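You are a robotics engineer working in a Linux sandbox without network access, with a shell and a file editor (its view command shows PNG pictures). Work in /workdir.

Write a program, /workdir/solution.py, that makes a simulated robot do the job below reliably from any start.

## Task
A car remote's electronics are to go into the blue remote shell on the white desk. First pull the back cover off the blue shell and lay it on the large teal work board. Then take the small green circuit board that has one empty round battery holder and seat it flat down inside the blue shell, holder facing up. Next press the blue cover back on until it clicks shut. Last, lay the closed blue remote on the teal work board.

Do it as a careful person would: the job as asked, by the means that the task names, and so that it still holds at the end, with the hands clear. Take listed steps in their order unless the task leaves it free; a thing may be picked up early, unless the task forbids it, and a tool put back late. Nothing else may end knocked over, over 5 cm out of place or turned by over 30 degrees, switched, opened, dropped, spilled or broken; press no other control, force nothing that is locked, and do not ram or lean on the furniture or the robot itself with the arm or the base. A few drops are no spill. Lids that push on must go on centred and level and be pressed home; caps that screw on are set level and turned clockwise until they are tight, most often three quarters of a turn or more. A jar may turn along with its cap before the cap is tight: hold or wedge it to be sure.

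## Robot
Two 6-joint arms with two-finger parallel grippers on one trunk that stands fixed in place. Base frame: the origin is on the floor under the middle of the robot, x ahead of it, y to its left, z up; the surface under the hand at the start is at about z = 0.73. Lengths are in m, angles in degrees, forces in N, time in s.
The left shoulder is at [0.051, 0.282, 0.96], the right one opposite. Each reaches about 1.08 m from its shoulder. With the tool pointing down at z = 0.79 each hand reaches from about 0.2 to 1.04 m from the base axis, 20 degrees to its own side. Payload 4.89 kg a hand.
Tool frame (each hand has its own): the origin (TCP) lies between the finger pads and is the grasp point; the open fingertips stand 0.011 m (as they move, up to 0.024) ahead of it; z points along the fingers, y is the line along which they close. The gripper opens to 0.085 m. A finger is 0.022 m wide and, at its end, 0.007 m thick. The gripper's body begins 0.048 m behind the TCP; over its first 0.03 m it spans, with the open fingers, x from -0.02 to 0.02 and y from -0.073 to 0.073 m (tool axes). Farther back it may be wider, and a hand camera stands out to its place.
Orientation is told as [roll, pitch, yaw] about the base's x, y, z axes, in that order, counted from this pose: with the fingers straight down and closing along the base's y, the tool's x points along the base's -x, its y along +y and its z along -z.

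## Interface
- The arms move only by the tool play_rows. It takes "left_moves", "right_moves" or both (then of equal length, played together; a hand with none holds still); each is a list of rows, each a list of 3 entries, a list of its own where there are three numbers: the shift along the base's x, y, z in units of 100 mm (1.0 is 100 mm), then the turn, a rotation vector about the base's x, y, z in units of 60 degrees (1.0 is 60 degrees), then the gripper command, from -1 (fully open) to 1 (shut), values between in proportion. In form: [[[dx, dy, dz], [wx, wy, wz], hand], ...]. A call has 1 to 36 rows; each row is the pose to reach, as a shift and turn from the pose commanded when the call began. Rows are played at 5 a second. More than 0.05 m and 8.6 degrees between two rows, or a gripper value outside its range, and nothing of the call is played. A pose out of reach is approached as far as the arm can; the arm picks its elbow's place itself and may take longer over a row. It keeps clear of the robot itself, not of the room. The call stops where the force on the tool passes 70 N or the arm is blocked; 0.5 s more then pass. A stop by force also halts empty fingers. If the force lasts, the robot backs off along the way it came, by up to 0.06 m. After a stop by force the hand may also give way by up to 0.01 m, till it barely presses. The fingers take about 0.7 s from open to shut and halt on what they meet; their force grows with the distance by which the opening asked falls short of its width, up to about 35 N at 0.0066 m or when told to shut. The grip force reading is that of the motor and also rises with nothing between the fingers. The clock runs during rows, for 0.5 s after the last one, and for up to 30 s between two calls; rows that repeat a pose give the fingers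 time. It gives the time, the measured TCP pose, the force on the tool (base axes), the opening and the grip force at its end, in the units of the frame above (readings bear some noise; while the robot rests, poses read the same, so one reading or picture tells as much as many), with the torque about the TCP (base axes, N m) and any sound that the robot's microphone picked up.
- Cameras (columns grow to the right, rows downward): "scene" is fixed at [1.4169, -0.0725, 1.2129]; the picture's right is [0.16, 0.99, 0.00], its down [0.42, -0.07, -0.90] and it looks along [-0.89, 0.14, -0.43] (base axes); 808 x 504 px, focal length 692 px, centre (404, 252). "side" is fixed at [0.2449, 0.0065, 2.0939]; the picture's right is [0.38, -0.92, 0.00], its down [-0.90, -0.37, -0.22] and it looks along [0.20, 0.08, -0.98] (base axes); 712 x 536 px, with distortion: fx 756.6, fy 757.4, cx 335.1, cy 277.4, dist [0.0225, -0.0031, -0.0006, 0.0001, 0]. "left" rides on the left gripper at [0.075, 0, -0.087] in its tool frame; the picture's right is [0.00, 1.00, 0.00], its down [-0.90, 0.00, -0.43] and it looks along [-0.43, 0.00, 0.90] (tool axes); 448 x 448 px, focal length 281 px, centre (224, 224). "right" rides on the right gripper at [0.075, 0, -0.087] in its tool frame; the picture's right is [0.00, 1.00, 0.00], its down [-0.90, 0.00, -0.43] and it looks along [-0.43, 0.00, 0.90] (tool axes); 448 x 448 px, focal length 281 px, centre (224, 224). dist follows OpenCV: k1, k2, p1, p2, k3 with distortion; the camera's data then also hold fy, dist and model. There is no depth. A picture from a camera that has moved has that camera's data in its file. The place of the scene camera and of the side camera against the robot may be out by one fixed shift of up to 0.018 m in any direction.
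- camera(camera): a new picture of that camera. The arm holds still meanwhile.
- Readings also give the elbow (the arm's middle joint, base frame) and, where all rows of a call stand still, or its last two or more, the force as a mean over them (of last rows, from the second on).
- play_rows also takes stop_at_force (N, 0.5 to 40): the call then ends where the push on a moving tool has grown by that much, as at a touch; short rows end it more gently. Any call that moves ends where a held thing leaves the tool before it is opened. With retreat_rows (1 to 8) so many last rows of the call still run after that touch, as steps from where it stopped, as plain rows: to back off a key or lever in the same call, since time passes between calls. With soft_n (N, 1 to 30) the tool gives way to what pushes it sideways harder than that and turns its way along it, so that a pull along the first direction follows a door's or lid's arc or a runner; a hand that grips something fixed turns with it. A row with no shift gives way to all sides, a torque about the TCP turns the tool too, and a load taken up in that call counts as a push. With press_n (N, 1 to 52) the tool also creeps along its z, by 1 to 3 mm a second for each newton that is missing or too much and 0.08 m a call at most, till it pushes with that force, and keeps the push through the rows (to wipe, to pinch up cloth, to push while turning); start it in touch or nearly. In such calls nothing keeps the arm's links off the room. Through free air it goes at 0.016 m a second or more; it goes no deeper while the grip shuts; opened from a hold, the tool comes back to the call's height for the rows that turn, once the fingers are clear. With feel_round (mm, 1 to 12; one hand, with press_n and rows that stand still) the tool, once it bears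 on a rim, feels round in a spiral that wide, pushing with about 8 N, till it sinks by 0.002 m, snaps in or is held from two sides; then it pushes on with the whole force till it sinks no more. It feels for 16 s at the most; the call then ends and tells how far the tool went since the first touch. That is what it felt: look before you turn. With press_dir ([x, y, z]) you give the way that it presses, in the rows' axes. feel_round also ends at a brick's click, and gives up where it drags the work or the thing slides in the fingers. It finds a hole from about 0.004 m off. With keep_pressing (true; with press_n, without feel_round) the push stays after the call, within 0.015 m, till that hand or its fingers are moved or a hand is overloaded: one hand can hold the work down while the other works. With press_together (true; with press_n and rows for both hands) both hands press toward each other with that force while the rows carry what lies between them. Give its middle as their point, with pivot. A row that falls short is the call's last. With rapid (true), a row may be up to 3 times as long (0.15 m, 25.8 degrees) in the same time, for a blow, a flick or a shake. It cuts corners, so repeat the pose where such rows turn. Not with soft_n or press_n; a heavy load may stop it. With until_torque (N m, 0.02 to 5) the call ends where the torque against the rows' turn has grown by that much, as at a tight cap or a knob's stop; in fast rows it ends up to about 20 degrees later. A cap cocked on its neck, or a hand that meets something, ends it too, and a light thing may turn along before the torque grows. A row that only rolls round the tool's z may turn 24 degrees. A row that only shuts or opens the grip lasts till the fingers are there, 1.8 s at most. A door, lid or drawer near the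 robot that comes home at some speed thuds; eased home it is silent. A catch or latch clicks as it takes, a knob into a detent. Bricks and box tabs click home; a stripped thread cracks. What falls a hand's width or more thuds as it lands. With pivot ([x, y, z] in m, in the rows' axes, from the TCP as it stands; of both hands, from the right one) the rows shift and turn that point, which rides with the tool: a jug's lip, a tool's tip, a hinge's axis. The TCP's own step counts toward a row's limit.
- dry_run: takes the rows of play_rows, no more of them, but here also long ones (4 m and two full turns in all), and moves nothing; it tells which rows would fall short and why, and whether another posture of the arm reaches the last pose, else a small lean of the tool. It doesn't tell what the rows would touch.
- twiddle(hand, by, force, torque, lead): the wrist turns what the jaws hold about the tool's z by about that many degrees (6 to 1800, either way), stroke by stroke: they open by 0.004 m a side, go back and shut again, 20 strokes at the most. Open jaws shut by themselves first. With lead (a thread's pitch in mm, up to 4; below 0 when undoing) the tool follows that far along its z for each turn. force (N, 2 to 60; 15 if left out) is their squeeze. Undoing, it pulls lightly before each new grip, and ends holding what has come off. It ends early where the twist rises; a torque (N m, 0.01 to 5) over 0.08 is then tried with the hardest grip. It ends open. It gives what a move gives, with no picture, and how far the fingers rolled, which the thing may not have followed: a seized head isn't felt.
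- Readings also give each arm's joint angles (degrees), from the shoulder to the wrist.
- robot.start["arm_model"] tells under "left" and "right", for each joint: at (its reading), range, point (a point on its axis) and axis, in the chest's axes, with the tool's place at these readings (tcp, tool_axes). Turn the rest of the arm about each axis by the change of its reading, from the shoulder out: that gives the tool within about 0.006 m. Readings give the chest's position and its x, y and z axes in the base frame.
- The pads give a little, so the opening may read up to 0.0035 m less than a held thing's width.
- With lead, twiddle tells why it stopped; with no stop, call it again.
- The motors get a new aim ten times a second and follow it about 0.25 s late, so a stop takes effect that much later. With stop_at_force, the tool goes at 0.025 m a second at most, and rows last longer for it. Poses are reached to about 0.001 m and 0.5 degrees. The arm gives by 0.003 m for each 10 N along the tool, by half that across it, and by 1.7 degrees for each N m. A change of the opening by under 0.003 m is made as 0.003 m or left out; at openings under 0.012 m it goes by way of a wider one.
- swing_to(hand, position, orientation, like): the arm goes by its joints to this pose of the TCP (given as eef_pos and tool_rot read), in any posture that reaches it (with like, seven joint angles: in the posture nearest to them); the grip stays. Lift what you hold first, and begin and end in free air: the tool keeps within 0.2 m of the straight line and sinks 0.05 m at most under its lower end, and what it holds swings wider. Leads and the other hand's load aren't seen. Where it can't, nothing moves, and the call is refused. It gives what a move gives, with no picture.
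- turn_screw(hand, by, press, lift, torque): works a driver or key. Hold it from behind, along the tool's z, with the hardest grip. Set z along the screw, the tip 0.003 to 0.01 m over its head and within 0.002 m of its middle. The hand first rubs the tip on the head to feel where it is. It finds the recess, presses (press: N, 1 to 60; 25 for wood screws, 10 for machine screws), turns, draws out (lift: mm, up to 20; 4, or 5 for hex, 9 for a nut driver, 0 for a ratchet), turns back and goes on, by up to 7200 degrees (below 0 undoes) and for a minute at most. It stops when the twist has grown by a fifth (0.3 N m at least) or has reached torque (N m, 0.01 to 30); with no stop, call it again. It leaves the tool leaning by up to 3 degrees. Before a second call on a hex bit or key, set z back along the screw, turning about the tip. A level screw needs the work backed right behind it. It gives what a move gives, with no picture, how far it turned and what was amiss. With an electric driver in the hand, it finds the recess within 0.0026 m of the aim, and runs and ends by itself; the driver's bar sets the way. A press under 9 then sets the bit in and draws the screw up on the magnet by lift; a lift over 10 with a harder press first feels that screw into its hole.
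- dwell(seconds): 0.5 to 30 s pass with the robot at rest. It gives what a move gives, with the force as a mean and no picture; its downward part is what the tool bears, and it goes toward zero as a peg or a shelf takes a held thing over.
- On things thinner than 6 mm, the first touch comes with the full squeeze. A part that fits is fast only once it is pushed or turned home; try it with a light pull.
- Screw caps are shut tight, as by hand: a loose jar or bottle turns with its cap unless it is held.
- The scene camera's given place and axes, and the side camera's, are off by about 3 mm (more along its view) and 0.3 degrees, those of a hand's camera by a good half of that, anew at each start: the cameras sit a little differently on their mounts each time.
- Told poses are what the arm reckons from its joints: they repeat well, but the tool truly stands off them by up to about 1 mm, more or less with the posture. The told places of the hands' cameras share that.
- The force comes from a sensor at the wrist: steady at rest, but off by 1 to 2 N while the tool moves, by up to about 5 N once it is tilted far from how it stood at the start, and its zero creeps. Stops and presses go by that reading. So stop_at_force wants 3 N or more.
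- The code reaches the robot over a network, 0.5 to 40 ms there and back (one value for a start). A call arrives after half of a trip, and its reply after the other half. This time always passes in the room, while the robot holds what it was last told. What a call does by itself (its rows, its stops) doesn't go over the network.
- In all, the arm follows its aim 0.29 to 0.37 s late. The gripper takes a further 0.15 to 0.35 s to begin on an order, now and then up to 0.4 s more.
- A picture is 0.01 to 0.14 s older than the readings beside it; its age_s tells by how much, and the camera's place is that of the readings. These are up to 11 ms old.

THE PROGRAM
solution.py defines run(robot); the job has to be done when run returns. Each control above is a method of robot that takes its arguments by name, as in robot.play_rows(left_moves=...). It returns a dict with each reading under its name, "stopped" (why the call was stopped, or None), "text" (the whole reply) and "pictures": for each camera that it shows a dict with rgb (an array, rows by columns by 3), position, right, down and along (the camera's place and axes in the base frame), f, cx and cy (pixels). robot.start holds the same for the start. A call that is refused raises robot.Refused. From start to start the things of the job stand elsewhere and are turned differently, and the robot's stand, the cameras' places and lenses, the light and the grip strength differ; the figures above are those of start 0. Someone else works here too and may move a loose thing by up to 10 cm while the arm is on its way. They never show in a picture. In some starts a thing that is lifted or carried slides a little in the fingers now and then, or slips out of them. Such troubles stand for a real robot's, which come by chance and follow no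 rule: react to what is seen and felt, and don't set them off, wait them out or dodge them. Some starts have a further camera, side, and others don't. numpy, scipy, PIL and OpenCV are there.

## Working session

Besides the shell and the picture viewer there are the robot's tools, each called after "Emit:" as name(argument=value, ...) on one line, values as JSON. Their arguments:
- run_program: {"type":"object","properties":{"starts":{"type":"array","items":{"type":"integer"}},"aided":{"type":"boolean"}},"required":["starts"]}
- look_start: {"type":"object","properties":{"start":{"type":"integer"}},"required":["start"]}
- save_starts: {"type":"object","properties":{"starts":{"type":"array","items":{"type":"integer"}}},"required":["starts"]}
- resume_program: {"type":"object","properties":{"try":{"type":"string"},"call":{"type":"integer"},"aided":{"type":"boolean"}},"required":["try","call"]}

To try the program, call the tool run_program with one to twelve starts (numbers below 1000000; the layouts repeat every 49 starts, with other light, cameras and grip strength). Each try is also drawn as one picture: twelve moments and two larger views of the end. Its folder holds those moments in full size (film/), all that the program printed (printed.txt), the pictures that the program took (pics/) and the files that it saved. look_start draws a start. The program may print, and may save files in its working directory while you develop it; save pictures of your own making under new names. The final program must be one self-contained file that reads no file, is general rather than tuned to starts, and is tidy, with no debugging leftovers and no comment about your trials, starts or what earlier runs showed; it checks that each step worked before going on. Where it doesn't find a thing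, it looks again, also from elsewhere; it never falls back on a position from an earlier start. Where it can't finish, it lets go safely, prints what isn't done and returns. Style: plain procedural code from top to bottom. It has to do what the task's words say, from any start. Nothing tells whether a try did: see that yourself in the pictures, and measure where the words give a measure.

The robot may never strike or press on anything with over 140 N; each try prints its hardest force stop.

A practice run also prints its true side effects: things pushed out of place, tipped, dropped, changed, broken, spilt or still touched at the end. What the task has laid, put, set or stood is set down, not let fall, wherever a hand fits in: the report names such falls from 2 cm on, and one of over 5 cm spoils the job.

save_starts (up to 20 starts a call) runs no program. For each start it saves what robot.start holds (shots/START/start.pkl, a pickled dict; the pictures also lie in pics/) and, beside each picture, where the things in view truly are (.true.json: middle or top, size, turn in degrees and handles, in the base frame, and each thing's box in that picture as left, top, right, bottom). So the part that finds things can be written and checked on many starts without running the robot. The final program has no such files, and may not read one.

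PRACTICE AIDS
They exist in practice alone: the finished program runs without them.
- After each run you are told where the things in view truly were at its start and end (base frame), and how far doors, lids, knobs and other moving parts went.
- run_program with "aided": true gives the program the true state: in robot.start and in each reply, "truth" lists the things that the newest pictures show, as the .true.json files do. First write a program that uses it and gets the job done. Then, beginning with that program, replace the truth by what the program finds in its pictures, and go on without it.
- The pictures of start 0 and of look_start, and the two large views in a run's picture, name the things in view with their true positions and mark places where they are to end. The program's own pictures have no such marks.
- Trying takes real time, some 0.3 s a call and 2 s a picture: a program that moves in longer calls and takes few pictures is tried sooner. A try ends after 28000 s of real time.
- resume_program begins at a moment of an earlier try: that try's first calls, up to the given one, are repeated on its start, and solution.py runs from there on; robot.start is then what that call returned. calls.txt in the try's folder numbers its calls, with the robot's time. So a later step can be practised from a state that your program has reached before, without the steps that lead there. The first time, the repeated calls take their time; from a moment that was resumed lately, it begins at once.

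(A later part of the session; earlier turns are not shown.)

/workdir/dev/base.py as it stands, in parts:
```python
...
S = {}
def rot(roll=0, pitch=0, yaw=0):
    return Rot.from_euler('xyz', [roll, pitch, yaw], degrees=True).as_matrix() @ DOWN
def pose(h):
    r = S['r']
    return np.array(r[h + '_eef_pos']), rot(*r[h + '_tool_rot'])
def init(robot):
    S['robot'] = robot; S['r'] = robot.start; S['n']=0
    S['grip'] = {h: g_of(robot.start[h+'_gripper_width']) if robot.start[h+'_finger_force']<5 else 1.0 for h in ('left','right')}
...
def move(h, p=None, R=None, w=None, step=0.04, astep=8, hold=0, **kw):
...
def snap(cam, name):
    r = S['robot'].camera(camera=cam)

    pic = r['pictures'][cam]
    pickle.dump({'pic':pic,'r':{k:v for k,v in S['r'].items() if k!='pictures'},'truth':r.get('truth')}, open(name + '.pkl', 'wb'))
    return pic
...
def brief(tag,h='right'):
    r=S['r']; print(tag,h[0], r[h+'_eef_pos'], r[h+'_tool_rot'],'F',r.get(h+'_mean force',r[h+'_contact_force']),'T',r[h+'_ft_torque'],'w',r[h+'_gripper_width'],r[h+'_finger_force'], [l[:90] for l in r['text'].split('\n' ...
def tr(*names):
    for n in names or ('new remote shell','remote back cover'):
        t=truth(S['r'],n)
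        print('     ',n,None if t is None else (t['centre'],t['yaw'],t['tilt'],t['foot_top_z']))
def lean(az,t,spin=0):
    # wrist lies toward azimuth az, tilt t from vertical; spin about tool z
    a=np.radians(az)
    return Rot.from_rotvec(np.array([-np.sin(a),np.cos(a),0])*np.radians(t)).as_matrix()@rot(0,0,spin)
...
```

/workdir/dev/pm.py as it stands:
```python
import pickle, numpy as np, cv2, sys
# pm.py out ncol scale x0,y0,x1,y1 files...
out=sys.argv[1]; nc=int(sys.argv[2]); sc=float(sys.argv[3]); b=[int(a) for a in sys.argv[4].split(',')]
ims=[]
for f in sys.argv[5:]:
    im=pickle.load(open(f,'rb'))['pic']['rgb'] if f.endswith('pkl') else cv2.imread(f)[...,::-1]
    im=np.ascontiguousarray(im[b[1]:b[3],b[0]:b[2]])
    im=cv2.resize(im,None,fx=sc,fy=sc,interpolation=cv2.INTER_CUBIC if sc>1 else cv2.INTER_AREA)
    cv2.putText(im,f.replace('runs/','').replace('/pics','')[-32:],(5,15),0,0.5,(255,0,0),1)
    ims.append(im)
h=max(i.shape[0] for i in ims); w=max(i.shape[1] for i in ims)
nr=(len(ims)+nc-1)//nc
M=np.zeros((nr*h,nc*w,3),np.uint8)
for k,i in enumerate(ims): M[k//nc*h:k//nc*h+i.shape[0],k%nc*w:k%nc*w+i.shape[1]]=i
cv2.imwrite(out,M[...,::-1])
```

```bash
cd /workdir; d=$(ls -d runs/* | tail -1); cut -c1-200 $d/printed.txt | head -48; python3 dev/pm.py dev/v.png 3 1.3 0,0,448,448 $d/h?.pkl
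```

```text
grip r [0.5698, -0.0901, 0.7628] [0.0, 0.0, 0.0] F [-0.53, 0.48, 1.22] T [-0.07, -0.07, 0.02] w 0.0396 34.8 []
up r [0.5708, -0.0902, 0.7971] [0.1, 0.0, 54.8] F [0.42, 0.87, 0.36] T [-0.13, 0.02, 0.03] w 0.0396 35.1 []
      new remote shell ([0.581, -0.076, 0.769], -125.0, 0, [0.765, 0.773])
      remote back cover ([0.577, -0.082, 0.777], -125.0, 0, [0.773, 0.78])
pre l [0.6366, 0.0048, 0.8745] [0.5, 72.0, 55.6] F [-3.37, 2.09, 0.87] T [-0.05, -0.15, 0.56] w 0.0605 0.1 []
[7.4, 51.6, 0.0, 67.9, 64.6, 32.6, 30.8]
pre l [0.6244, -0.0118, 0.7893] [-0.9, 71.9, 54.1] F [-3.18, 1.69, 0.62] T [0.08, -0.23, 0.54] w 0.0605 0.1 []
in l [0.5881, -0.0649, 0.7667] [0.1, 71.6, 55.0] F [-2.86, 3.18, 3.34] T [0.15, -0.34, 0.56] w 0.0605 0.0 []
[13.6, 57.7, 0.0, 75.7, 85.7, 28.1, 38.8]
grip l [0.5876, -0.0653, 0.767] [0.3, 71.7, 55.4] F [-3.78, 1.89, 5.13] T [0.4, -0.52, 0.5] w 0.0392 34.4 []
grip r [0.5698, -0.0897, 0.7971] [0.1, 0.0, 54.8] F [0.48, -0.01, -0.72] T [-0.14, 0.02, 0.01] w 0.0396 35.2 []
      new remote shell ([0.58, -0.076, 0.769], -125.0, 0, [0.765, 0.773])
      remote back cover ([0.576, -0.081, 0.777], -125.0, 0, [0.773, 0.78])
pull r [0.5699, -0.0896, 0.7974] [0.1, 0.1, 54.8] F [1.22, 0.6, -2.94] T [-0.09, 0.07, 0.02] w 0.0396 34.8 []
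pull l [0.5876, -0.0653, 0.7673] [0.4, 71.9, 55.5] F [-3.83, 2.04, 6.74] T [0.32, -0.39, 0.34] w 0.0392 34.8 []
      new remote shell ([0.58, -0.076, 0.769], -125.0, 0, [0.765, 0.774])
      remote back cover ([0.576, -0.081, 0.777], -125.0, 0, [0.774, 0.781])
pull r [0.5702, -0.09, 0.7983] [0.1, 0.2, 54.8] F [1.18, 0.85, -5.15] T [-0.15, 0.14, 0.01] w 0.0396 34.4 []
pull l [0.5877, -0.0655, 0.7678] [0.3, 72.0, 55.4] F [-3.72, 2.09, 6.69] T [-0.01, -0.14, 0.4] w 0.0392 34.7 []
      new remote shell ([0.58, -0.076, 0.77], -125.0, 0, [0.766, 0.774])
      remote back cover ([0.576, -0.082, 0.778], -125.0, 0, [0.774, 0.781])
pull r [0.57, -0.0899, 0.799] [0.1, 0.2, 54.8] F [1.6, 0.72, -7.96] T [-0.19, 0.19, 0.02] w 0.0396 34.6 []
pull l [0.5879, -0.0659, 0.7687] [0.3, 72.2, 55.4] F [-3.46, 1.79, 8.84] T [-0.06, -0.09, 0.38] w 0.0392 35.0 []
      new remote shell ([0.58, -0.076, 0.771], -125.0, 0, [0.766, 0.775])
      remote back cover ([0.576, -0.082, 0.778], -125.0, 0, [0.775, 0.782])
pull r [0.5699, -0.0902, 0.7996] [0.1, 0.2, 54.8] F [1.85, 1.02, -10.66] T [-0.25, 0.07, 0.03] w 0.0396 34.7 []
pull l [0.5878, -0.066, 0.7694] [0.1, 72.3, 55.2] F [-4.13, 2.1, 11.44] T [-0.11, -0.08, 0.46] w 0.0392 34.4 []
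      new remote shell ([0.58, -0.076, 0.771], -125.0, 1, [0.767, 0.776])
      remote back cover ([0.576, -0.082, 0.779], -125.0, 0, [0.775, 0.783])
pull r [0.5705, -0.0901, 0.8006] [0.0, 0.2, 54.8] F [1.91, 0.93, -13.68] T [-0.21, 0.02, 0.02] w 0.0396 34.2 []
pull l [0.588, -0.066, 0.7702] [0.0, 72.4, 55.1] F [-4.37, 2.3, 14.29] T [-0.13, -0.05, 0.41] w 0.0392 34.5 []
      new remote shell ([0.58, -0.076, 0.772], -125.0, 1, [0.768, 0.777])
      remote back cover ([0.576, -0.082, 0.78], -125.0, 1, [0.776, 0.784])
pull r [0.5703, -0.0901, 0.8011] [0.0, 0.3, 54.8] F [0.98, -0.38, -15.13] T [-0.22, -0.01, 0.03] w 0.0396 34.6 []
pull l [0.5879, -0.0658, 0.7708] [0.0, 72.5, 55.1] F [-3.7, 3.13, 15.62] T [-0.18, 0.03, 0.38] w 0.0392 34.4 []
      new remote shell ([0.58, -0.076, 0.773], -125.0, 1, [0.768, 0.778])
      remote back cover ([0.576, -0.082, 0.781], -125.0, 1, [0.777, 0.785])
pull r [0.5703, -0.0901, 0.8019] [0.0, 0.3, 54.8] F [1.42, 0.19, -17.49] T [-0.24, 0.06, 0.02] w 0.0396 34.7 []
pull l [0.588, -0.0662, 0.7713] [-0.1, 72.6, 55.0] F [-3.74, 2.6, 17.68] T [-0.26, 0.08, 0.37] w 0.0392 34.6 []
      new remote shell ([0.58, -0.076, 0.774], -125.0, 1, [0.769, 0.778])
      remote back cover ([0.576, -0.082, 0.781], -125.0, 1, [0.777, 0.785])
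pull r [0.5702, -0.0893, 0.8095] [0.1, 0.0, 54.8] F [-0.07, 0.23, 0.26] T [0.01, -0.05, 0.01] w 0.0396 34.1 ['heard: pop']
pull l [0.5871, -0.0656, 0.7668] [0.3, 71.6, 55.4] F [-3.55, 2.0, 2.91] T [0.12, -0.27, 0.56] w 0.0392 34.7 ['heard: pop']
      new remote shell ([0.579, -0.076, 0.769], -125.0, 0, [0.764, 0.773])
      remote back cover ([0.576, -0.081, 0.789], -125.0, 0, [0.786, 0.793])
pull r [0.5701, -0.0894, 0.8105] [0.1, 0.0, 54.8] F [0.18, 1.29, 0.5] T [-0.21, 0.06, 0.02] w 0.0396 34.5 []
pull l [0.5873, -0.0654, 0.7668] [0.3, 71.6, 55.4] F [-3.55, 2.34, 3.11] T [0.23, -0.33, 0.63] w 0.0392 34.2 []
      new remote shell ([0.58, -0.076, 0.769], -125.0, 0, [0.764, 0.773])
```

View /workdir/dev/v.png

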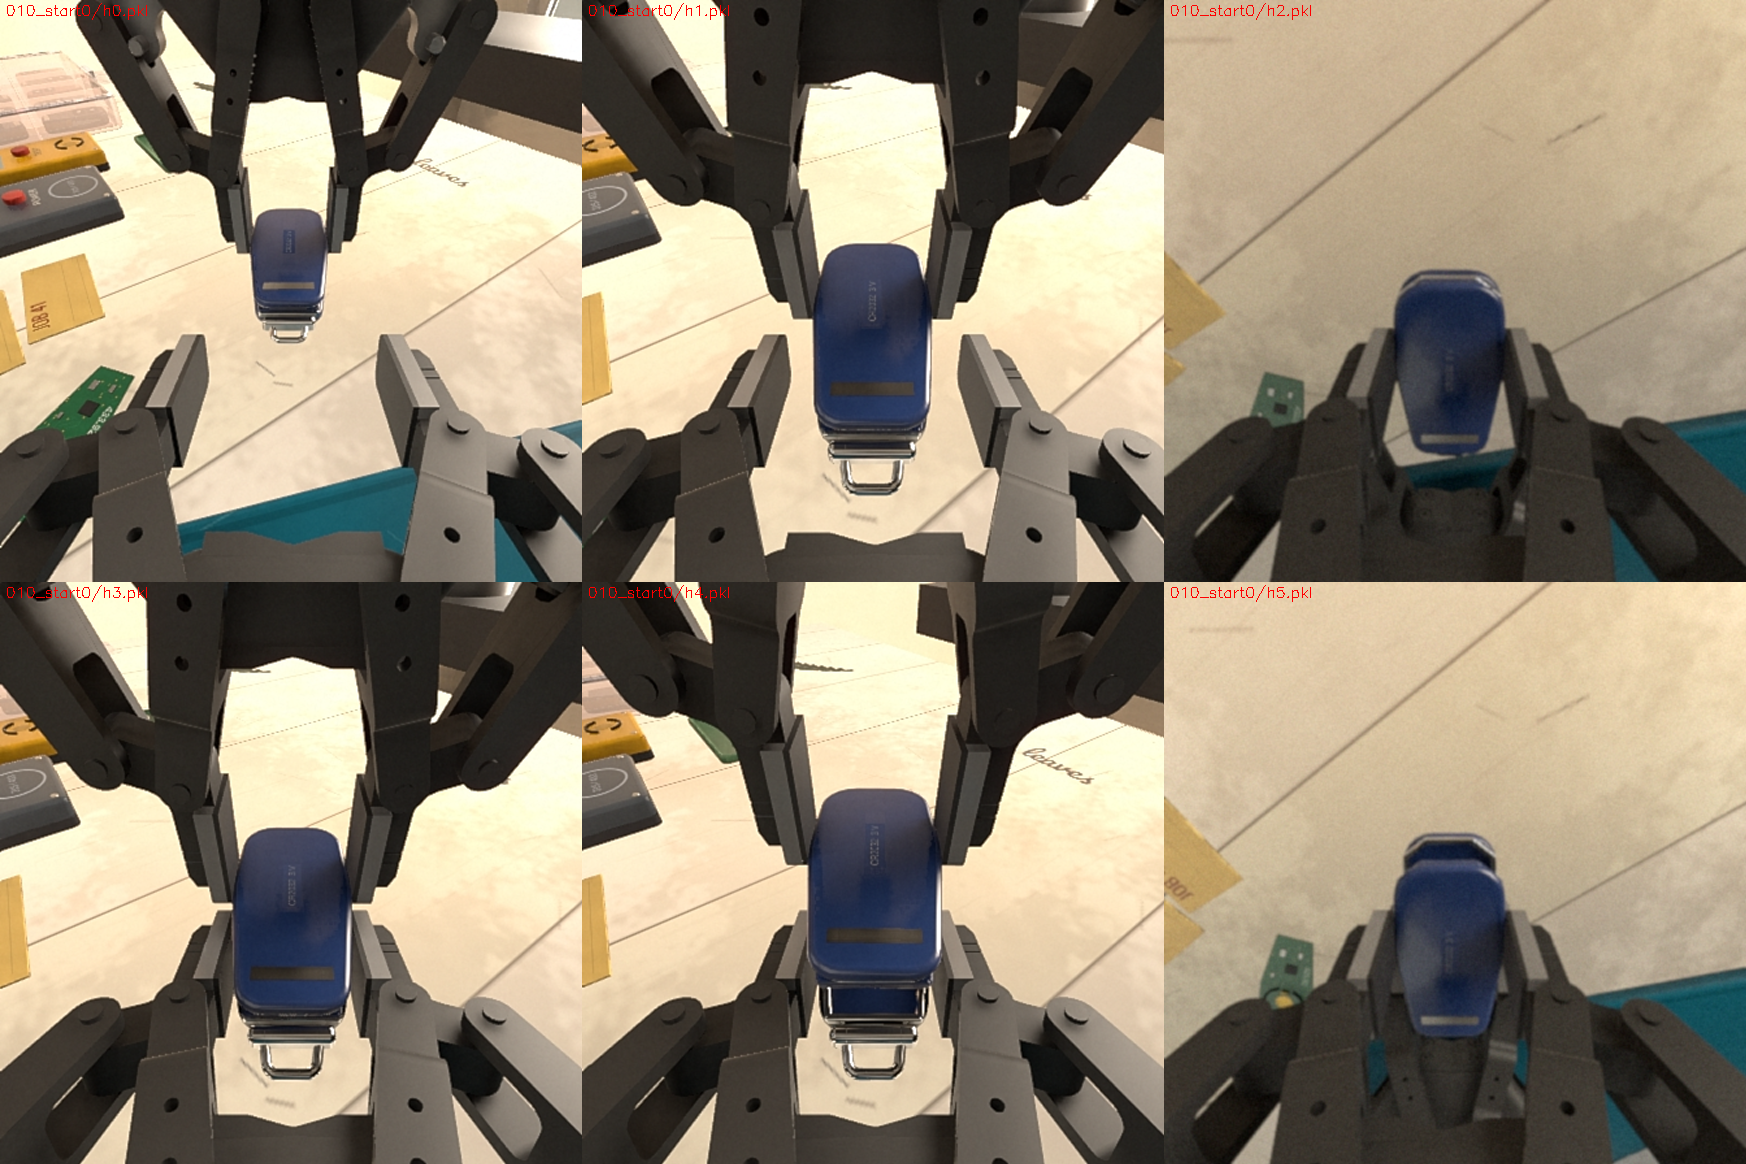

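```bash
cd /workdir; cat dev/base.py > solution.py; cat >> solution.py <<'E'
def tipoff(w): return np.interp(w,[0,0.02,0.032,0.04,0.05,0.06,0.085],[0.0239,0.0241,0.0233,0.0223,0.0205,0.0187,0.0108])
def touch(h,d,f=3):
    p,_=pose(h)
    return move(h,p-[0,0,d],step=0.001,stop_at_force=f)
PCB="grey remote's circuit board"
def run(robot):
    init(robot)
    az=-55; u=np.array([np.cos(np.radians(az)),np.sin(np.radians(az)),0])
    L='left'; Rr='right'
    move(Rr,[0.62,-0.33,0.95],rot())
    move(L,[0.570,-0.09,0.83],rot(),w=0.055,hold=2)
    move(L,[0.570,-0.09,0.7625],rot(),w=0.055,step=0.01,hold=2)
    move(L,w=0.0,hold=6);brief('grip',L)
    M=np.array([0.57,-0.07,0.8025])
    move(L,[0.57,-0.09,0.8025],step=0.01)
    move(L,M,rot(0,0,az),hold=2); brief('up',L); tr()
    R=lean(az,65,az)
    corner=0.0223*R[:,2]+0.011*R[:,0]
    c=np.array([M[0],M[1],0.770+0.005])+u*0.005
    move(Rr,c-corner-0.09*R[:,2]+[0,0,0.06],R,w=0.06,hold=2); brief('pre'); print(S['r']['right_joint angles'])
    move(Rr,c-corner-0.06*R[:,2],R,w=0.06,hold=2); brief('pre')
    snap(Rr,'h0')
    move(Rr,c-corner,R,step=0.01,hold=2); brief('in');print(S['r']['right_joint angles'])
    move(Rr,w=0.0,hold=6);brief('grip',L);brief('grip'); tr()
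    move(L,M+[0,0,0.02],step=0.001); brief('pull',L); brief('pull'); tr()
    move(L,M+[0,0.08,0.015],step=0.02)
    snap(Rr,'h1')
    B=np.array([0.57,0.09,0.785])
    move(L,B+[0,0,0.02],rot(),step=0.02)
    move(L,B,hold=2); snap(L,'h2')
    touch(L,0.03); brief('cover down',L); tr()
    move(L,w=0.055,hold=4)
    move(L,B+[0,0,0.02],hold=2); snap(L,'h3'); tr()
    H=M-u*0.011
    move(L,H+[0,0,0.03],rot(0,0,az),hold=2); snap(L,'h4')
    move(L,H+[0,0,-0.009],step=0.01,hold=2); snap(L,'h5')
    move(L,w=0,hold=6); brief('take',L); brief('take'); tr()
    move(Rr,w=0.06,hold=4); tr()
    move(Rr,c-corner-0.08*R[:,2],R,step=0.02)
    move(Rr,[0.66,-0.28,0.92],rot())
    move(L,[0.559,-0.09,0.765],rot(),step=0.02,hold=2); snap(L,'h6')
    touch(L,0.02); brief('shell down',L); tr()
    move(L,w=0.055,hold=4)
    move(L,[0.58,-0.09,0.785],hold=2); snap(L,'h7'); tr()
    move(L,[0.57,0.15,0.92])
    move(Rr,[0.697,-0.081,0.82],rot(0,0,37),w=0.044,hold=2)
    g=np.array([0.697,-0.081])+0.008*np.array([np.cos(np.radians(37)),np.sin(np.radians(37))])
    move(Rr,[*g,0.762],hold=2); snap(Rr,'h8')
    touch(Rr,0.02); brief('table')
    p,_=pose(Rr)
    move(Rr,p+[0,0,0.0012],hold=2)
    move(Rr,w=0,hold=6); brief('pcb grip'); tr(PCB)
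    move(Rr,p+[0,0,0.02],step=0.005,hold=2); brief('pcb lift'); tr(PCB); snap(Rr,'h9'); snap('scene','s0')
E
```

```text
(no output)
```

Emit:
run_program(starts=[0], aided=true)

```text
start 0: the program ran to its end; ended at 77 s after 45 calls; force stops 0; side effects: remote grey board is still touched; picture: runs/011_start0/film.png
truly, at the start (base frame, m): new remote shell middle [0.587, -0.09, 0.735], turned -180.0 degrees; work board middle [0.619, 0.252, 0.736], turned -112.0 degrees; grey remote's circuit board middle [0.697, -0.081, 0.732], turned 37.0 degrees; blue remote's front shell top [0.58, -0.09, 0.736], turned -180.0 degrees; small plastic bag middle [0.563, 0.215, 0.744]; small plastic bag middle [0.558, 0.298, 0.744]; open plastic bag middle [0.55, 0.405, 0.789]; bag of spare parts middle [0.75, 0.378, 0.772]; signal tester button middle [0.686, -0.275, 0.755], slid to -0.0 (shut 0.0, open 0.002); coin cell middle [0.542, -0.315, 0.736], turned -90.0 degrees; signal tester middle [0.68, -0.275, 0.741], turned -90.0 degrees; coin cell middle [0.539, -0.345, 0.736], turned -90.0 degrees; cell tester button middle [0.671, -0.365, 0.755], slid to -0.0 (shut 0.0, open 0.002); cell tray middle [0.54, -0.345, 0.733], turned 90.0 degrees; plastic job tag middle [0.682, -0.18, 0.731], turned -94.0 degrees; remote back cover middle [0.58, -0.09, 0.742], turned -180.0 degrees
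truly, at the end (base frame, m): new remote shell middle [0.587, -0.089, 0.735], turned 179.0 degrees; work board middle [0.619, 0.252, 0.736], turned -112.0 degrees; grey remote's circuit board middle [0.697, -0.082, 0.747], turned 36.0 degrees; blue remote's front shell top [0.58, -0.089, 0.736], turned 179.0 degrees; grey remote cell clip middle [0.701, -0.079, 0.747], slid to -0.0 (shut 0.0, open 0.003); plastic job tag middle [0.729, -0.168, 0.731], turned -87.0 degrees; plastic job tag middle [0.682, -0.18, 0.731], turned -94.0 degrees; remote back cover middle [0.579, 0.09, 0.745], turned 180.0 degrees; small plastic bag middle [0.563, 0.215, 0.744]; signal tester button middle [0.686, -0.275, 0.755], slid to -0.0 (shut 0.0, open 0.002); signal tester middle [0.68, -0.275, 0.741], turned -90.0 degrees; small plastic bag middle [0.558, 0.298, 0.744]; open plastic bag middle [0.55, 0.405, 0.789]; coin cell middle [0.542, -0.315, 0.736], turned -90.0 degrees; cell tester button middle [0.671, -0.365, 0.755], slid to -0.0 (shut 0.0, open 0.002); cell tester middle [0.665, -0.365, 0.742], turned -90.0 degrees
truly, parts that move: signal tester button slides from 0 (shut) to 2 (open) mm: -0 at the start, -0 to -0 on the way, -0 at the end; cell tester button slides from 0 (shut) to 2 (open) mm: -0 at the start, -0 to -0 on the way, -0 at the end; grey remote cell clip slides from 0 (shut) to 3 (open) mm: -0 at the start, -0 to -0 on the way, -0 at the end
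])
pull l [0.5698, -0.07, 0.8221] [0.1, 0.2, -55.0] F [-0.5, 0.6, 0.2] T [-0.1, -0.06, 0.0] w 0.0396 35.2 ['heard: pop']
pull r [0.5864, -0.0951, 0.7744] [-0.4, 64.9, -55.3] F [1.2, -1.0, 0.5] T [-0.1, 0.06, 0.06] w 0.0392 34.6 ['heard: pop']
      new remote shell ([0.579, -0.084, 0.774], 125.0, 0, [0.769, 0.778])
      remote back cover ([0.575, -0.078, 0.801], 125.0, 0, [0.797, 0.805])
cover down l [0.5698, 0.0896, 0.766] [0.2, 0.0, -0.4] F [0.1, 0.7, 0.2] T [-0.09, 0.0, 0.01] w 0.0396 34.5 ['stopped in row 23 (left hand): the force on the tool changed by as much as was asked; the ']
      new remote shell ([0.579, -0.084, 0.774], 125.0, 0, [0.769, 0.778])
      remote back cover ([0.579, 0.09, 0.746], 180.0, 0, [0.742, 0.749])
      new remote shell ([0.579, -0.084, 0.774], 125.0, 0, [0.769, 0.778])
      remote back cover ([0.579, 0.09, 0.745], 180.0, 0, [0.742, 0.749])
take l [0.5636, -0.0613, 0.7937] [-0.3, 0.2, -54.7] F [-1.2, -0.34, 1.11] T [-0.13, 0.12, 0.07] w 0.0392 34.8 []
take r [0.5866, -0.0949, 0.7743] [0.1, 64.9, -55.0] F [2.56, -0.96, -0.34] T [0.07, -0.02, -0.07] w 0.0392 35.0 []
      new remote shell ([0.579, -0.084, 0.773], 125.0, 0, [0.769, 0.778])
      remote back cover ([0.579, 0.09, 0.745], 180.0, 0, [0.742, 0.749])
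      new remote shell ([0.58, -0.084, 0.773], 125.0, 1, [0.768, 0.778])
      remote back cover ([0.579, 0.09, 0.745], 180.0, 0, [0.742, 0.749])
shell down l [0.5588, -0.0895, 0.755] [-0.1, -0.2, -0.1] F [-0.4, 0.8, 1.7] T [-0.06, -0.04, 0.03] w 0.0392 35.1 ['stopped in row 15 (left hand): the force on the tool changed by as much as was asked; the ']
      new remote shell ([0.587, -0.089, 0.735], 179.0, 0, [0.73, 0.739])
      remote back cover ([0.579, 0.09, 0.745], 180.0, 0, [0.742, 0.749])
      new remote shell ([0.587, -0.089, 0.735], 179.0, 0, [0.73, 0.739])
      remote back cover ([0.579, 0.09, 0.745], 180.0, 0, [0.742, 0.749])
table r [0.7038, -0.0767, 0.7517] [0.0, 0.0, 36.8] F [-0.1, 0.7, 1.0] T [-0.12, 0.02, 0.03] w 0.0439 0.1 ['stopped in row 14 (right hand): the force on the tool changed by as much as was asked; the']
pcb grip r [0.7038, -0.076, 0.755] [0.0, -0.2, 36.8] F [0.12, -0.05, 3.23] T [0.0, -0.08, -0.01] w 0.0248 35.0 []
      grey remote's circuit board ([0.697, -0.081, 0.732], 36.0, 0, [0.73, 0.734])
pcb lift r [0.7034, -0.077, 0.77] [0.0, -0.1, 36.8] F [0.33, 1.1, -0.62] T [-0.2, 0.04, 0.0] w 0.0248 34.9 []
      grey remote's circuit board ([0.697, -0.082, 0.747], 36.0, 0, [0.745, 0.749])
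```

```bash
cd /workdir; d=$(ls -d runs/* | tail -1); cut -c1-220 $d/printed.txt | head -30; python3 dev/pm.py dev/v.png 4 1.6 84,110,364,390 $d/h?.pkl; tail -1 $d/calls.txt
```

```text
grip l [0.57, -0.0905, 0.7629] [-0.1, -0.1, 0.1] F [-0.74, 0.47, 0.49] T [-0.04, -0.1, 0.02] w 0.0396 34.8 []
up l [0.5701, -0.0708, 0.8025] [0.1, 0.2, -55.1] F [0.0, 0.36, -0.49] T [0.04, 0.02, 0.02] w 0.0396 34.8 []
      new remote shell ([0.579, -0.084, 0.774], 125.0, 0, [0.769, 0.778])
      remote back cover ([0.576, -0.079, 0.782], 125.0, 0, [0.778, 0.785])
pre r [0.6344, -0.1613, 0.8721] [-0.2, 65.1, -55.3] F [0.95, -1.25, 1.13] T [-0.05, 0.03, -0.05] w 0.0605 0.1 []
[-4.5, 44.9, 0.0, 76.9, 67.8, 45.6, 27.1]
pre r [0.6188, -0.1389, 0.8003] [0.5, 65.0, -54.4] F [1.49, -1.23, -0.13] T [-0.07, 0.04, 0.03] w 0.0605 0.0 []
in r [0.5868, -0.0948, 0.7744] [0.5, 65.0, -54.4] F [0.68, -1.9, 1.2] T [-0.1, 0.0, -0.05] w 0.0605 0.0 []
[1.0, 49.1, 0.0, 87.4, 86.3, 41.3, 31.8]
grip l [0.5703, -0.0707, 0.8021] [0.1, 0.2, -55.0] F [-0.15, 0.07, -0.54] T [-0.01, -0.01, 0.0] w 0.0396 35.3 []
grip r [0.5868, -0.0949, 0.7744] [0.2, 64.8, -54.7] F [1.03, -1.25, 1.45] T [-0.21, -0.04, 0.06] w 0.0392 34.7 []
      new remote shell ([0.58, -0.084, 0.774], 125.0, 0, [0.769, 0.778])
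      remote back cover ([0.576, -0.079, 0.781], 125.0, 0, [0.778, 0.785])
pull l [0.5698, -0.07, 0.8221] [0.1, 0.2, -55.0] F [-0.5, 0.6, 0.2] T [-0.1, -0.06, 0.0] w 0.0396 35.2 ['heard: pop']
pull r [0.5864, -0.0951, 0.7744] [-0.4, 64.9, -55.3] F [1.2, -1.0, 0.5] T [-0.1, 0.06, 0.06] w 0.0392 34.6 ['heard: pop']
      new remote shell ([0.579, -0.084, 0.774], 125.0, 0, [0.769, 0.778])
      remote back cover ([0.575, -0.078, 0.801], 125.0, 0, [0.797, 0.805])
cover down l [0.5698, 0.0896, 0.766] [0.2, 0.0, -0.4] F [0.1, 0.7, 0.2] T [-0.09, 0.0, 0.01] w 0.0396 34.5 ['stopped in row 23 (left hand): the force on the tool changed by as much as was asked; the ']
      new remote shell ([0.579, -0.084, 0.774], 125.0, 0, [0.769, 0.778])
      remote back cover ([0.579, 0.09, 0.746], 180.0, 0, [0.742, 0.749])
      new remote shell ([0.579, -0.084, 0.774], 125.0, 0, [0.769, 0.778])
      remote back cover ([0.579, 0.09, 0.745], 180.0, 0, [0.742, 0.749])
take l [0.5636, -0.0613, 0.7937] [-0.3, 0.2, -54.7] F [-1.2, -0.34, 1.11] T [-0.13, 0.12, 0.07] w 0.0392 34.8 []
take r [0.5866, -0.0949, 0.7743] [0.1, 64.9, -55.0] F [2.56, -0.96, -0.34] T [0.07, -0.02, -0.07] w 0.0392 35.0 []
      new remote shell ([0.579, -0.084, 0.773], 125.0, 0, [0.769, 0.778])
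      remote back cover ([0.579, 0.09, 0.745], 180.0, 0, [0.742, 0.749])
      new remote shell ([0.58, -0.084, 0.773], 125.0, 1, [0.768, 0.778])
      remote back cover ([0.579, 0.09, 0.745], 180.0, 0, [0.742, 0.749])
shell down l [0.5588, -0.0895, 0.755] [-0.1, -0.2, -0.1] F [-0.4, 0.8, 1.7] T [-0.06, -0.04, 0.03] w 0.0392 35.1 ['stopped in row 15 (left hand): the force on the tool changed by as much as was asked; the ']
      new remote shell ([0.587, -0.089, 0.735], 179.0, 0, [0.73, 0.739])
45 77.2 s camera
```

View /workdir/dev/v.png

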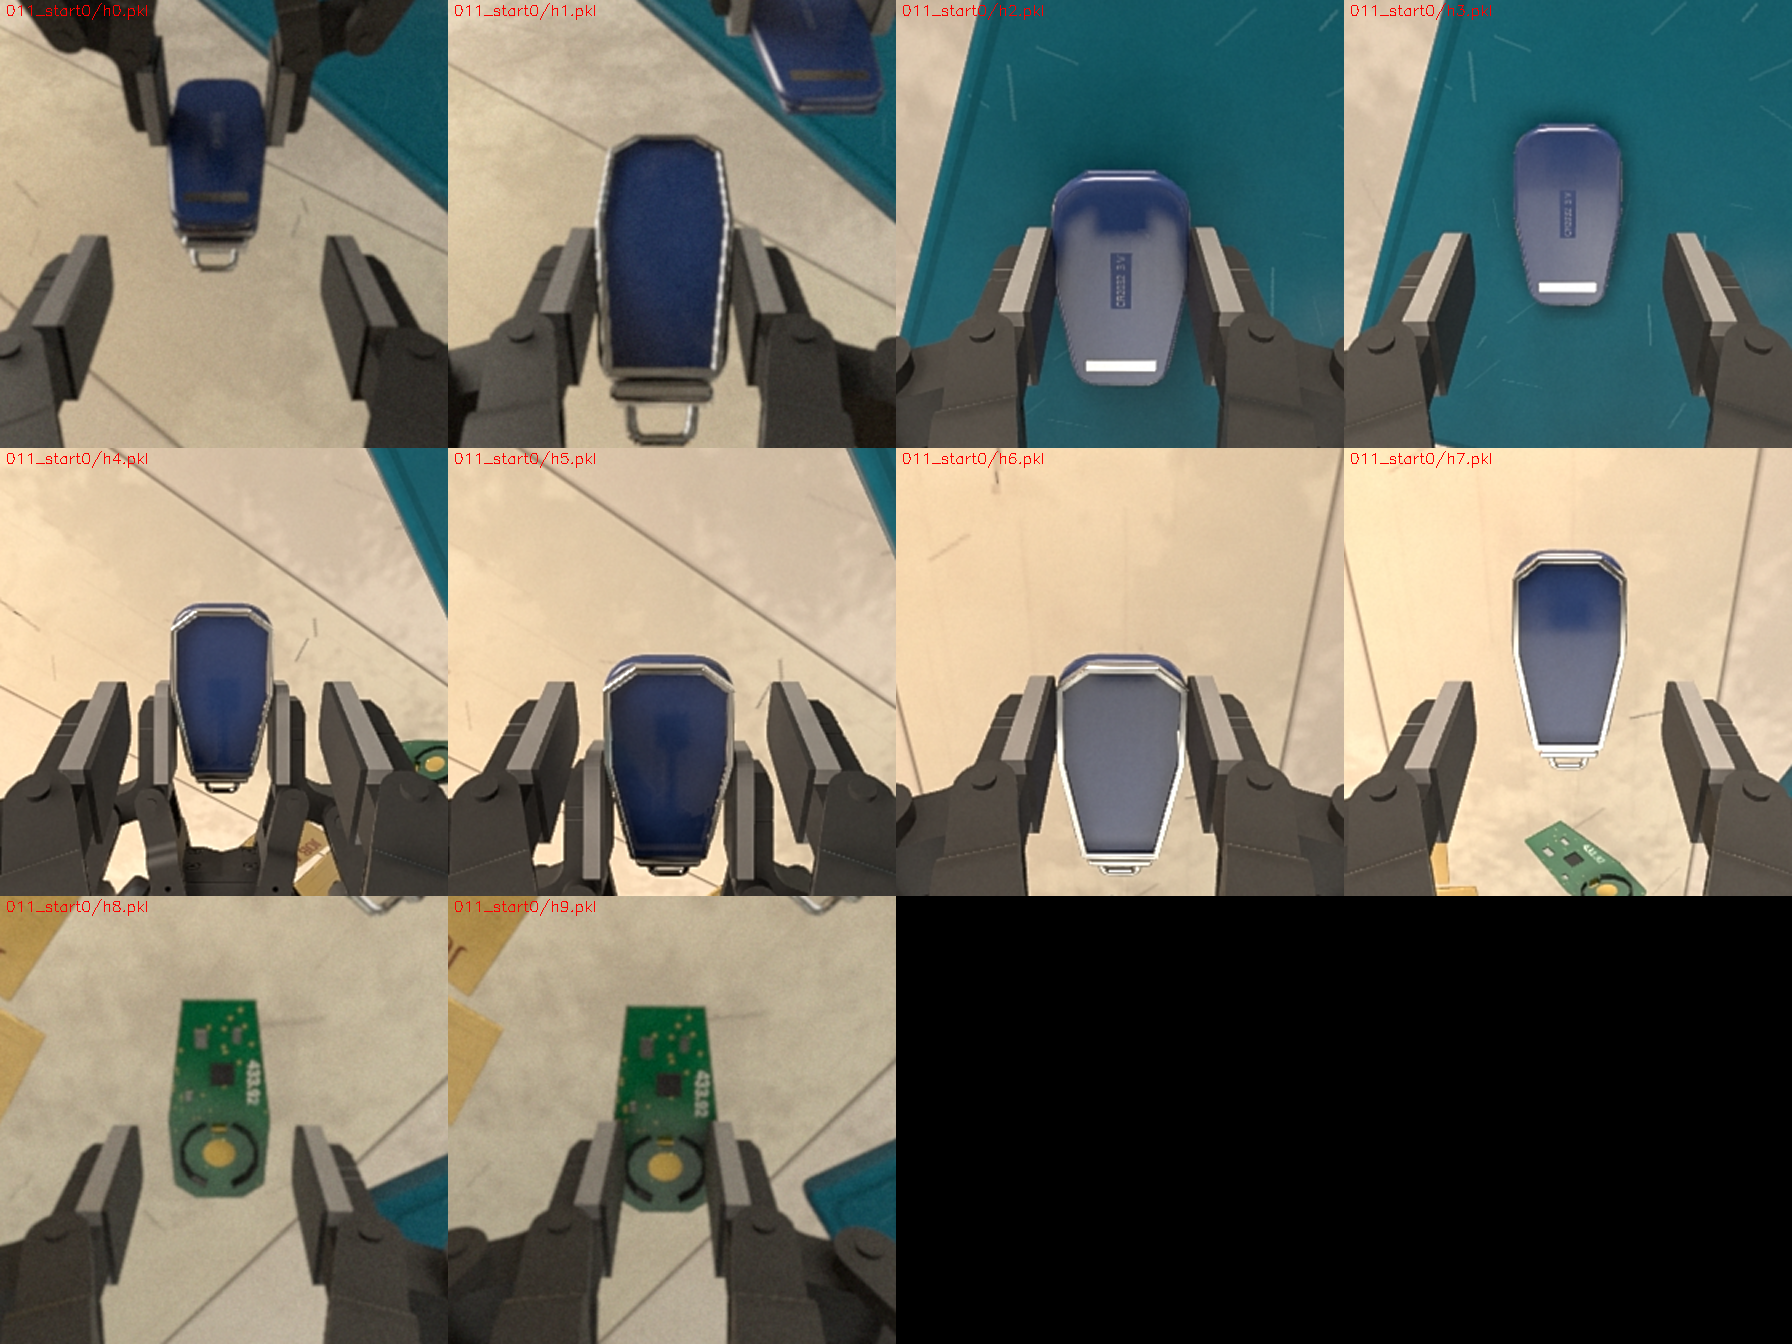

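```bash
cd /workdir; cat >> dev/base.py <<'E'
def tipoff(w): return np.interp(w,[0,0.02,0.032,0.04,0.05,0.06,0.085],[0.0239,0.0241,0.0233,0.0223,0.0205,0.0187,0.0108])
def touch(h,d,f=3):
    p,_=pose(h)
    return move(h,p-[0,0,d],step=0.001,stop_at_force=f)
PCB="grey remote's circuit board"
E
cat dev/base.py > solution.py; cat >> solution.py <<'E'
def run(robot):
    init(robot); S['grip']['right']=1.0
    L='left'; Rr='right'
    move(Rr,[0.65,-0.085,0.785],rot(0,0,110))
    move(Rr,[0.572,-0.089,0.785],rot(0,0,179.8),hold=2); brief('over'); tr(PCB,'new remote shell'); snap(Rr,'h0')
    move(Rr,[0.572,-0.089,0.768],hold=2); brief('over'); tr(PCB,'new remote shell'); snap(Rr,'h1')
    touch(Rr,0.012); brief('rim');  tr(PCB,'new remote shell'); snap(Rr,'h2')
    move(Rr,w=0.033,hold=4); brief('open');  tr(PCB,'new remote shell'); snap(Rr,'h3')
    move(Rr,[0.58,-0.089,0.785],hold=2); snap(Rr,'h4')
    move(Rr,[0.585,-0.089,0.77],w=0,hold=4)
    touch(Rr,0.018,5); brief('pcb top');  tr(PCB,'new remote shell')
    move(Rr,hold=6,press_n=15); brief('pcb press');  tr(PCB,'new remote shell')
    move(Rr,[0.585,-0.089,0.80],w=0.06)
    move(Rr,[0.6,-0.3,0.92],rot(0,0,90))
    move(L,[0.569,0.09,0.80],rot(),w=0.055,hold=2)
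    move(L,[0.569,0.09,0.766],rot(),step=0.01,hold=2)
    move(L,w=0,hold=5); brief('cover',L); tr()
    move(L,[0.569,0.09,0.785],step=0.01)
    move(L,[0.57,-0.089,0.785],rot(0,0,-1),step=0.02,hold=2); snap(L,'h5'); tr()
    move(L,[0.57,-0.089,0.770],hold=2); snap(L,'h6'); tr()
    touch(L,0.012); brief('cover touch',L); tr(); snap(L,'h7')
    for f in (8,14,20,26,32,40,48):
        move(L,hold=6,press_n=f); brief('press %d'%f,L); tr()
        if 'heard' in S['r']['text']: break
    snap(L,'h8')
    move(L,[0.57,-0.089,0.78],step=0.005,hold=2); brief('lift',L); tr(PCB,'new remote shell','remote back cover')
E
```

```text
(no output)
```

Emit:
resume_program(try="011_start0", call=44, aided=true)

```text
start 0: the program ran to its end; ended at 125 s after 33 calls; force stops 0; side effects: new shell/cap is still touched; picture: runs/012_start0/film.png
truly, at the start (base frame, m): new remote shell middle [0.587, -0.09, 0.735], turned -180.0 degrees; work board middle [0.619, 0.252, 0.736], turned -112.0 degrees; grey remote's circuit board middle [0.697, -0.081, 0.732], turned 37.0 degrees; blue remote's front shell top [0.58, -0.09, 0.736], turned -180.0 degrees; small plastic bag middle [0.563, 0.215, 0.744]; small plastic bag middle [0.558, 0.298, 0.744]; open plastic bag middle [0.55, 0.405, 0.789]; bag of spare parts middle [0.75, 0.378, 0.772]; signal tester button middle [0.686, -0.275, 0.755], slid to -0.0 (shut 0.0, open 0.002); coin cell middle [0.542, -0.315, 0.736], turned -90.0 degrees; signal tester middle [0.68, -0.275, 0.741], turned -90.0 degrees; coin cell middle [0.539, -0.345, 0.736], turned -90.0 degrees; cell tester button middle [0.671, -0.365, 0.755], slid to -0.0 (shut 0.0, open 0.002); cell tray middle [0.54, -0.345, 0.733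], turned 90.0 degrees; plastic job tag middle [0.682, -0.18, 0.731], turned -94.0 degrees; remote back cover middle [0.58, -0.09, 0.742], turned -180.0 degrees
truly, at the end (base frame, m): new remote shell middle [0.586, -0.088, 0.736], turned 179.0 degrees; work board middle [0.619, 0.252, 0.736], turned -112.0 degrees; grey remote's circuit board middle [0.581, -0.088, 0.739], turned 178.0 degrees; blue remote's front shell top [0.58, -0.088, 0.737], turned 179.0 degrees; remote back cover middle [0.58, -0.088, 0.744], turned 179.0 degrees; plastic job tag middle [0.682, -0.18, 0.731], turned -94.0 degrees; plastic job tag middle [0.729, -0.168, 0.731], turned -87.0 degrees; signal tester button middle [0.686, -0.275, 0.755], slid to -0.0 (shut 0.0, open 0.002); cell tester button middle [0.671, -0.365, 0.755], slid to -0.0 (shut 0.0, open 0.002); coin cell middle [0.542, -0.315, 0.736], turned -90.0 degrees; signal tester middle [0.68, -0.275, 0.741], turned -90.0 degrees; coin cell middle [0.539, -0.345, 0.736], turned -90.0 degrees; cell tester middle [0.665, -0.365, 0.742], turned -90.0 degrees; cell tray middle [0.54, -0.345, 0.733], turned 90.0 degrees; coin cell middle [0.542, -0.375, 0.736], turned -90.0 degrees; remote shell middle [0.607, -0.469, 0.741], turned 176.0 degrees
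truly, parts that move: signal tester button slides from 0 (shut) to 2 (open) mm: -0 at the start, -0 to -0 on the way, -0 at the end; cell tester button slides from 0 (shut) to 2 (open) mm: -0 at the start, -0 to -0 on the way, -0 at the end; grey remote cell clip slides from 0 (shut) to 3 (open) mm: -0 at the start, -0 to 0.2 on the way, -0 at the end
 0.0396 34.0 []
      new remote shell ([0.587, -0.089, 0.735], 180.0, 0, [0.73, 0.739])
      remote back cover ([0.579, 0.09, 0.745], 179.0, 0, [0.742, 0.749])
      new remote shell ([0.587, -0.089, 0.735], 180.0, 0, [0.73, 0.739])
      remote back cover ([0.581, -0.089, 0.764], 179.0, 0, [0.761, 0.768])
      new remote shell ([0.587, -0.089, 0.735], 180.0, 0, [0.73, 0.739])
      remote back cover ([0.581, -0.089, 0.749], 179.0, 0, [0.745, 0.752])
cover touch l [0.5699, -0.0889, 0.7646] [-0.2, 0.1, -0.6] F [0.6, 0.6, 1.8] T [-0.1, 0.12, 0.01] w 0.0396 35.2 ['stopped in row 9 (left hand): the force on the tool changed by as much as was asked; the c']
      new remote shell ([0.588, -0.088, 0.735], 179.0, 0, [0.73, 0.739])
      remote back cover ([0.581, -0.089, 0.743], 179.0, 0, [0.74, 0.747])
press 8 l [0.5706, -0.0889, 0.7637] [0.0, 0.0, -0.5] F [-0.58, 1.31, 6.79] T [0.09, 0.01, 0.03] w 0.0396 34.6 []
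      new remote shell ([0.588, -0.089, 0.734], 179.0, 0, [0.73, 0.738])
      remote back cover ([0.581, -0.089, 0.743], 179.0, 0, [0.739, 0.746])
press 14 l [0.5707, -0.089, 0.7636] [0.0, -0.1, -0.5] F [-1.44, 2.3, 13.14] T [0.12, 0.04, 0.04] w 0.0396 34.5 []
      new remote shell ([0.588, -0.089, 0.734], 179.0, 0, [0.73, 0.738])
      remote back cover ([0.581, -0.089, 0.743], 179.0, 0, [0.739, 0.746])
press 20 l [0.5706, -0.089, 0.7635] [-0.1, -0.2, -0.5] F [-1.47, 2.95, 18.86] T [0.11, 0.02, 0.05] w 0.0396 34.6 []
      new remote shell ([0.588, -0.089, 0.734], 179.0, 0, [0.73, 0.738])
      remote back cover ([0.581, -0.089, 0.743], 179.0, 0, [0.739, 0.746])
press 26 l [0.5705, -0.0891, 0.7634] [-0.3, -0.5, -0.5] F [-3.25, 4.68, 24.91] T [0.04, -0.05, 0.06] w 0.0396 34.3 []
      new remote shell ([0.588, -0.089, 0.734], 179.0, 0, [0.73, 0.738])
      remote back cover ([0.582, -0.089, 0.742], 179.0, 1, [0.738, 0.746])
press 32 l [0.5708, -0.0894, 0.7625] [-0.1, -0.4, -0.5] F [-5.78, 5.83, 30.91] T [0.1, -0.01, 0.06] w 0.0396 34.7 ['heard: snap, click, click']
      new remote shell ([0.589, -0.089, 0.734], 179.0, 0, [0.73, 0.738])
      remote back cover ([0.582, -0.089, 0.742], 179.0, 0, [0.738, 0.745])
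lift l [0.5691, -0.0884, 0.7648] [-0.2, 0.2, -0.5] F [0.03, -0.04, -0.52] T [-0.03, 0.0, 0.01] w 0.0396 34.4 []
      grey remote's circuit board ([0.581, -0.088, 0.739], 178.0, 0, [0.737, 0.742])
      new remote shell ([0.586, -0.088, 0.736], 179.0, 0, [0.731, 0.741])
      remote back cover ([0.58, -0.088, 0.744], 179.0, 0, [0.74, 0.748])
```

```bash
cd /workdir; d=$(ls -d runs/* | tail -1); cut -c1-220 $d/printed.txt | head -40; python3 dev/pm.py dev/v.png 3 2.2 104,130,344,380 $d/h?.pkl; tail -1 $d/calls.txt
```

```text
over r [0.5721, -0.0889, 0.7848] [-0.2, 0.1, 179.7] F [0.7, 0.63, 0.22] T [-0.04, 0.19, 0.02] w 0.0248 34.4 []
      grey remote's circuit board ([0.581, -0.089, 0.762], 179.0, 0, [0.76, 0.764])
      new remote shell ([0.587, -0.089, 0.735], 179.0, 0, [0.73, 0.739])
over r [0.5717, -0.09, 0.7681] [-0.2, 0.1, 179.7] F [0.34, 0.76, 0.32] T [-0.1, 0.02, 0.04] w 0.0248 34.6 []
      grey remote's circuit board ([0.581, -0.09, 0.745], 179.0, 0, [0.743, 0.747])
      new remote shell ([0.587, -0.089, 0.735], 179.0, 0, [0.73, 0.739])
rim r [0.5718, -0.0892, 0.7626] [-0.2, 0.1, 179.7] F [0.7, 0.5, 1.6] T [-0.08, 0.1, 0.02] w 0.0248 34.4 ['stopped in row 9 (right hand): the force on the tool changed by as much as was asked; the ']
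      grey remote's circuit board ([0.581, -0.089, 0.74], 179.0, 0, [0.737, 0.742])
      new remote shell ([0.587, -0.089, 0.735], 180.0, 0, [0.73, 0.739])
open r [0.5718, -0.0892, 0.7626] [-0.2, 0.1, 179.7] F [0.38, 0.57, 0.87] T [-0.07, 0.1, 0.03] w 0.0328 0.1 []
      grey remote's circuit board ([0.581, -0.089, 0.738], 179.0, 0, [0.736, 0.74])
      new remote shell ([0.587, -0.089, 0.735], 180.0, 0, [0.73, 0.739])
pcb top r [0.5858, -0.0887, 0.7641] [-0.2, 0.1, 179.7] F [0.5, 0.6, 2.0] T [-0.07, 0.04, 0.02] w 0.0 24.5 ['stopped in row 11 (right hand): the force on the tool changed by as much as was asked; the']
      grey remote's circuit board ([0.581, -0.089, 0.738], 179.0, 0, [0.736, 0.74])
      new remote shell ([0.587, -0.089, 0.735], 180.0, 0, [0.73, 0.739])
pcb press r [0.5863, -0.0883, 0.7632] [-0.2, 0.1, 179.7] F [-1.1, -0.5, 12.9] T [-0.14, 0.09, 0.03] w 0.0 24.7 []
      grey remote's circuit board ([0.581, -0.089, 0.737], 179.0, 0, [0.735, 0.739])
      new remote shell ([0.587, -0.089, 0.734], 180.0, 0, [0.73, 0.738])
cover l [0.5685, 0.09, 0.7663] [0.1, 0.0, -0.1] F [0.0, 0.57, 0.34] T [-0.04, -0.02, 0.02] w 0.0396 34.0 []
      new remote shell ([0.587, -0.089, 0.735], 180.0, 0, [0.73, 0.739])
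      remote back cover ([0.579, 0.09, 0.745], 179.0, 0, [0.742, 0.749])
      new remote shell ([0.587, -0.089, 0.735], 180.0, 0, [0.73, 0.739])
      remote back cover ([0.581, -0.089, 0.764], 179.0, 0, [0.761, 0.768])
      new remote shell ([0.587, -0.089, 0.735], 180.0, 0, [0.73, 0.739])
      remote back cover ([0.581, -0.089, 0.749], 179.0, 0, [0.745, 0.752])
cover touch l [0.5699, -0.0889, 0.7646] [-0.2, 0.1, -0.6] F [0.6, 0.6, 1.8] T [-0.1, 0.12, 0.01] w 0.0396 35.2 ['stopped in row 9 (left hand): the force on the tool changed by as much as was asked; the c']
      new remote shell ([0.588, -0.088, 0.735], 179.0, 0, [0.73, 0.739])
      remote back cover ([0.581, -0.089, 0.743], 179.0, 0, [0.74, 0.747])
press 8 l [0.5706, -0.0889, 0.7637] [0.0, 0.0, -0.5] F [-0.58, 1.31, 6.79] T [0.09, 0.01, 0.03] w 0.0396 34.6 []
      new remote shell ([0.588, -0.089, 0.734], 179.0, 0, [0.73, 0.738])
      remote back cover ([0.581, -0.089, 0.743], 179.0, 0, [0.739, 0.746])
press 14 l [0.5707, -0.089, 0.7636] [0.0, -0.1, -0.5] F [-1.44, 2.3, 13.14] T [0.12, 0.04, 0.04] w 0.0396 34.5 []
      new remote shell ([0.588, -0.089, 0.734], 179.0, 0, [0.73, 0.738])
      remote back cover ([0.581, -0.089, 0.743], 179.0, 0, [0.739, 0.746])
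press 20 l [0.5706, -0.089, 0.7635] [-0.1, -0.2, -0.5] F [-1.47, 2.95, 18.86] T [0.11, 0.02, 0.05] w 0.0396 34.6 []
      new remote shell ([0.588, -0.089, 0.734], 179.0, 0, [0.73, 0.738])
      remote back cover ([0.581, -0.089, 0.743], 179.0, 0, [0.739, 0.746])
press 26 l [0.5705, -0.0891, 0.7634] [-0.3, -0.5, -0.5] F [-3.25, 4.68, 24.91] T [0.04, -0.05, 0.06] w 0.0396 34.3 []
      new remote shell ([0.588, -0.089, 0.734], 179.0, 0, [0.73, 0.738])
      remote back cover ([0.582, -0.089, 0.742], 179.0, 1, [0.738, 0.746])
77 124.8 s play_rows
```

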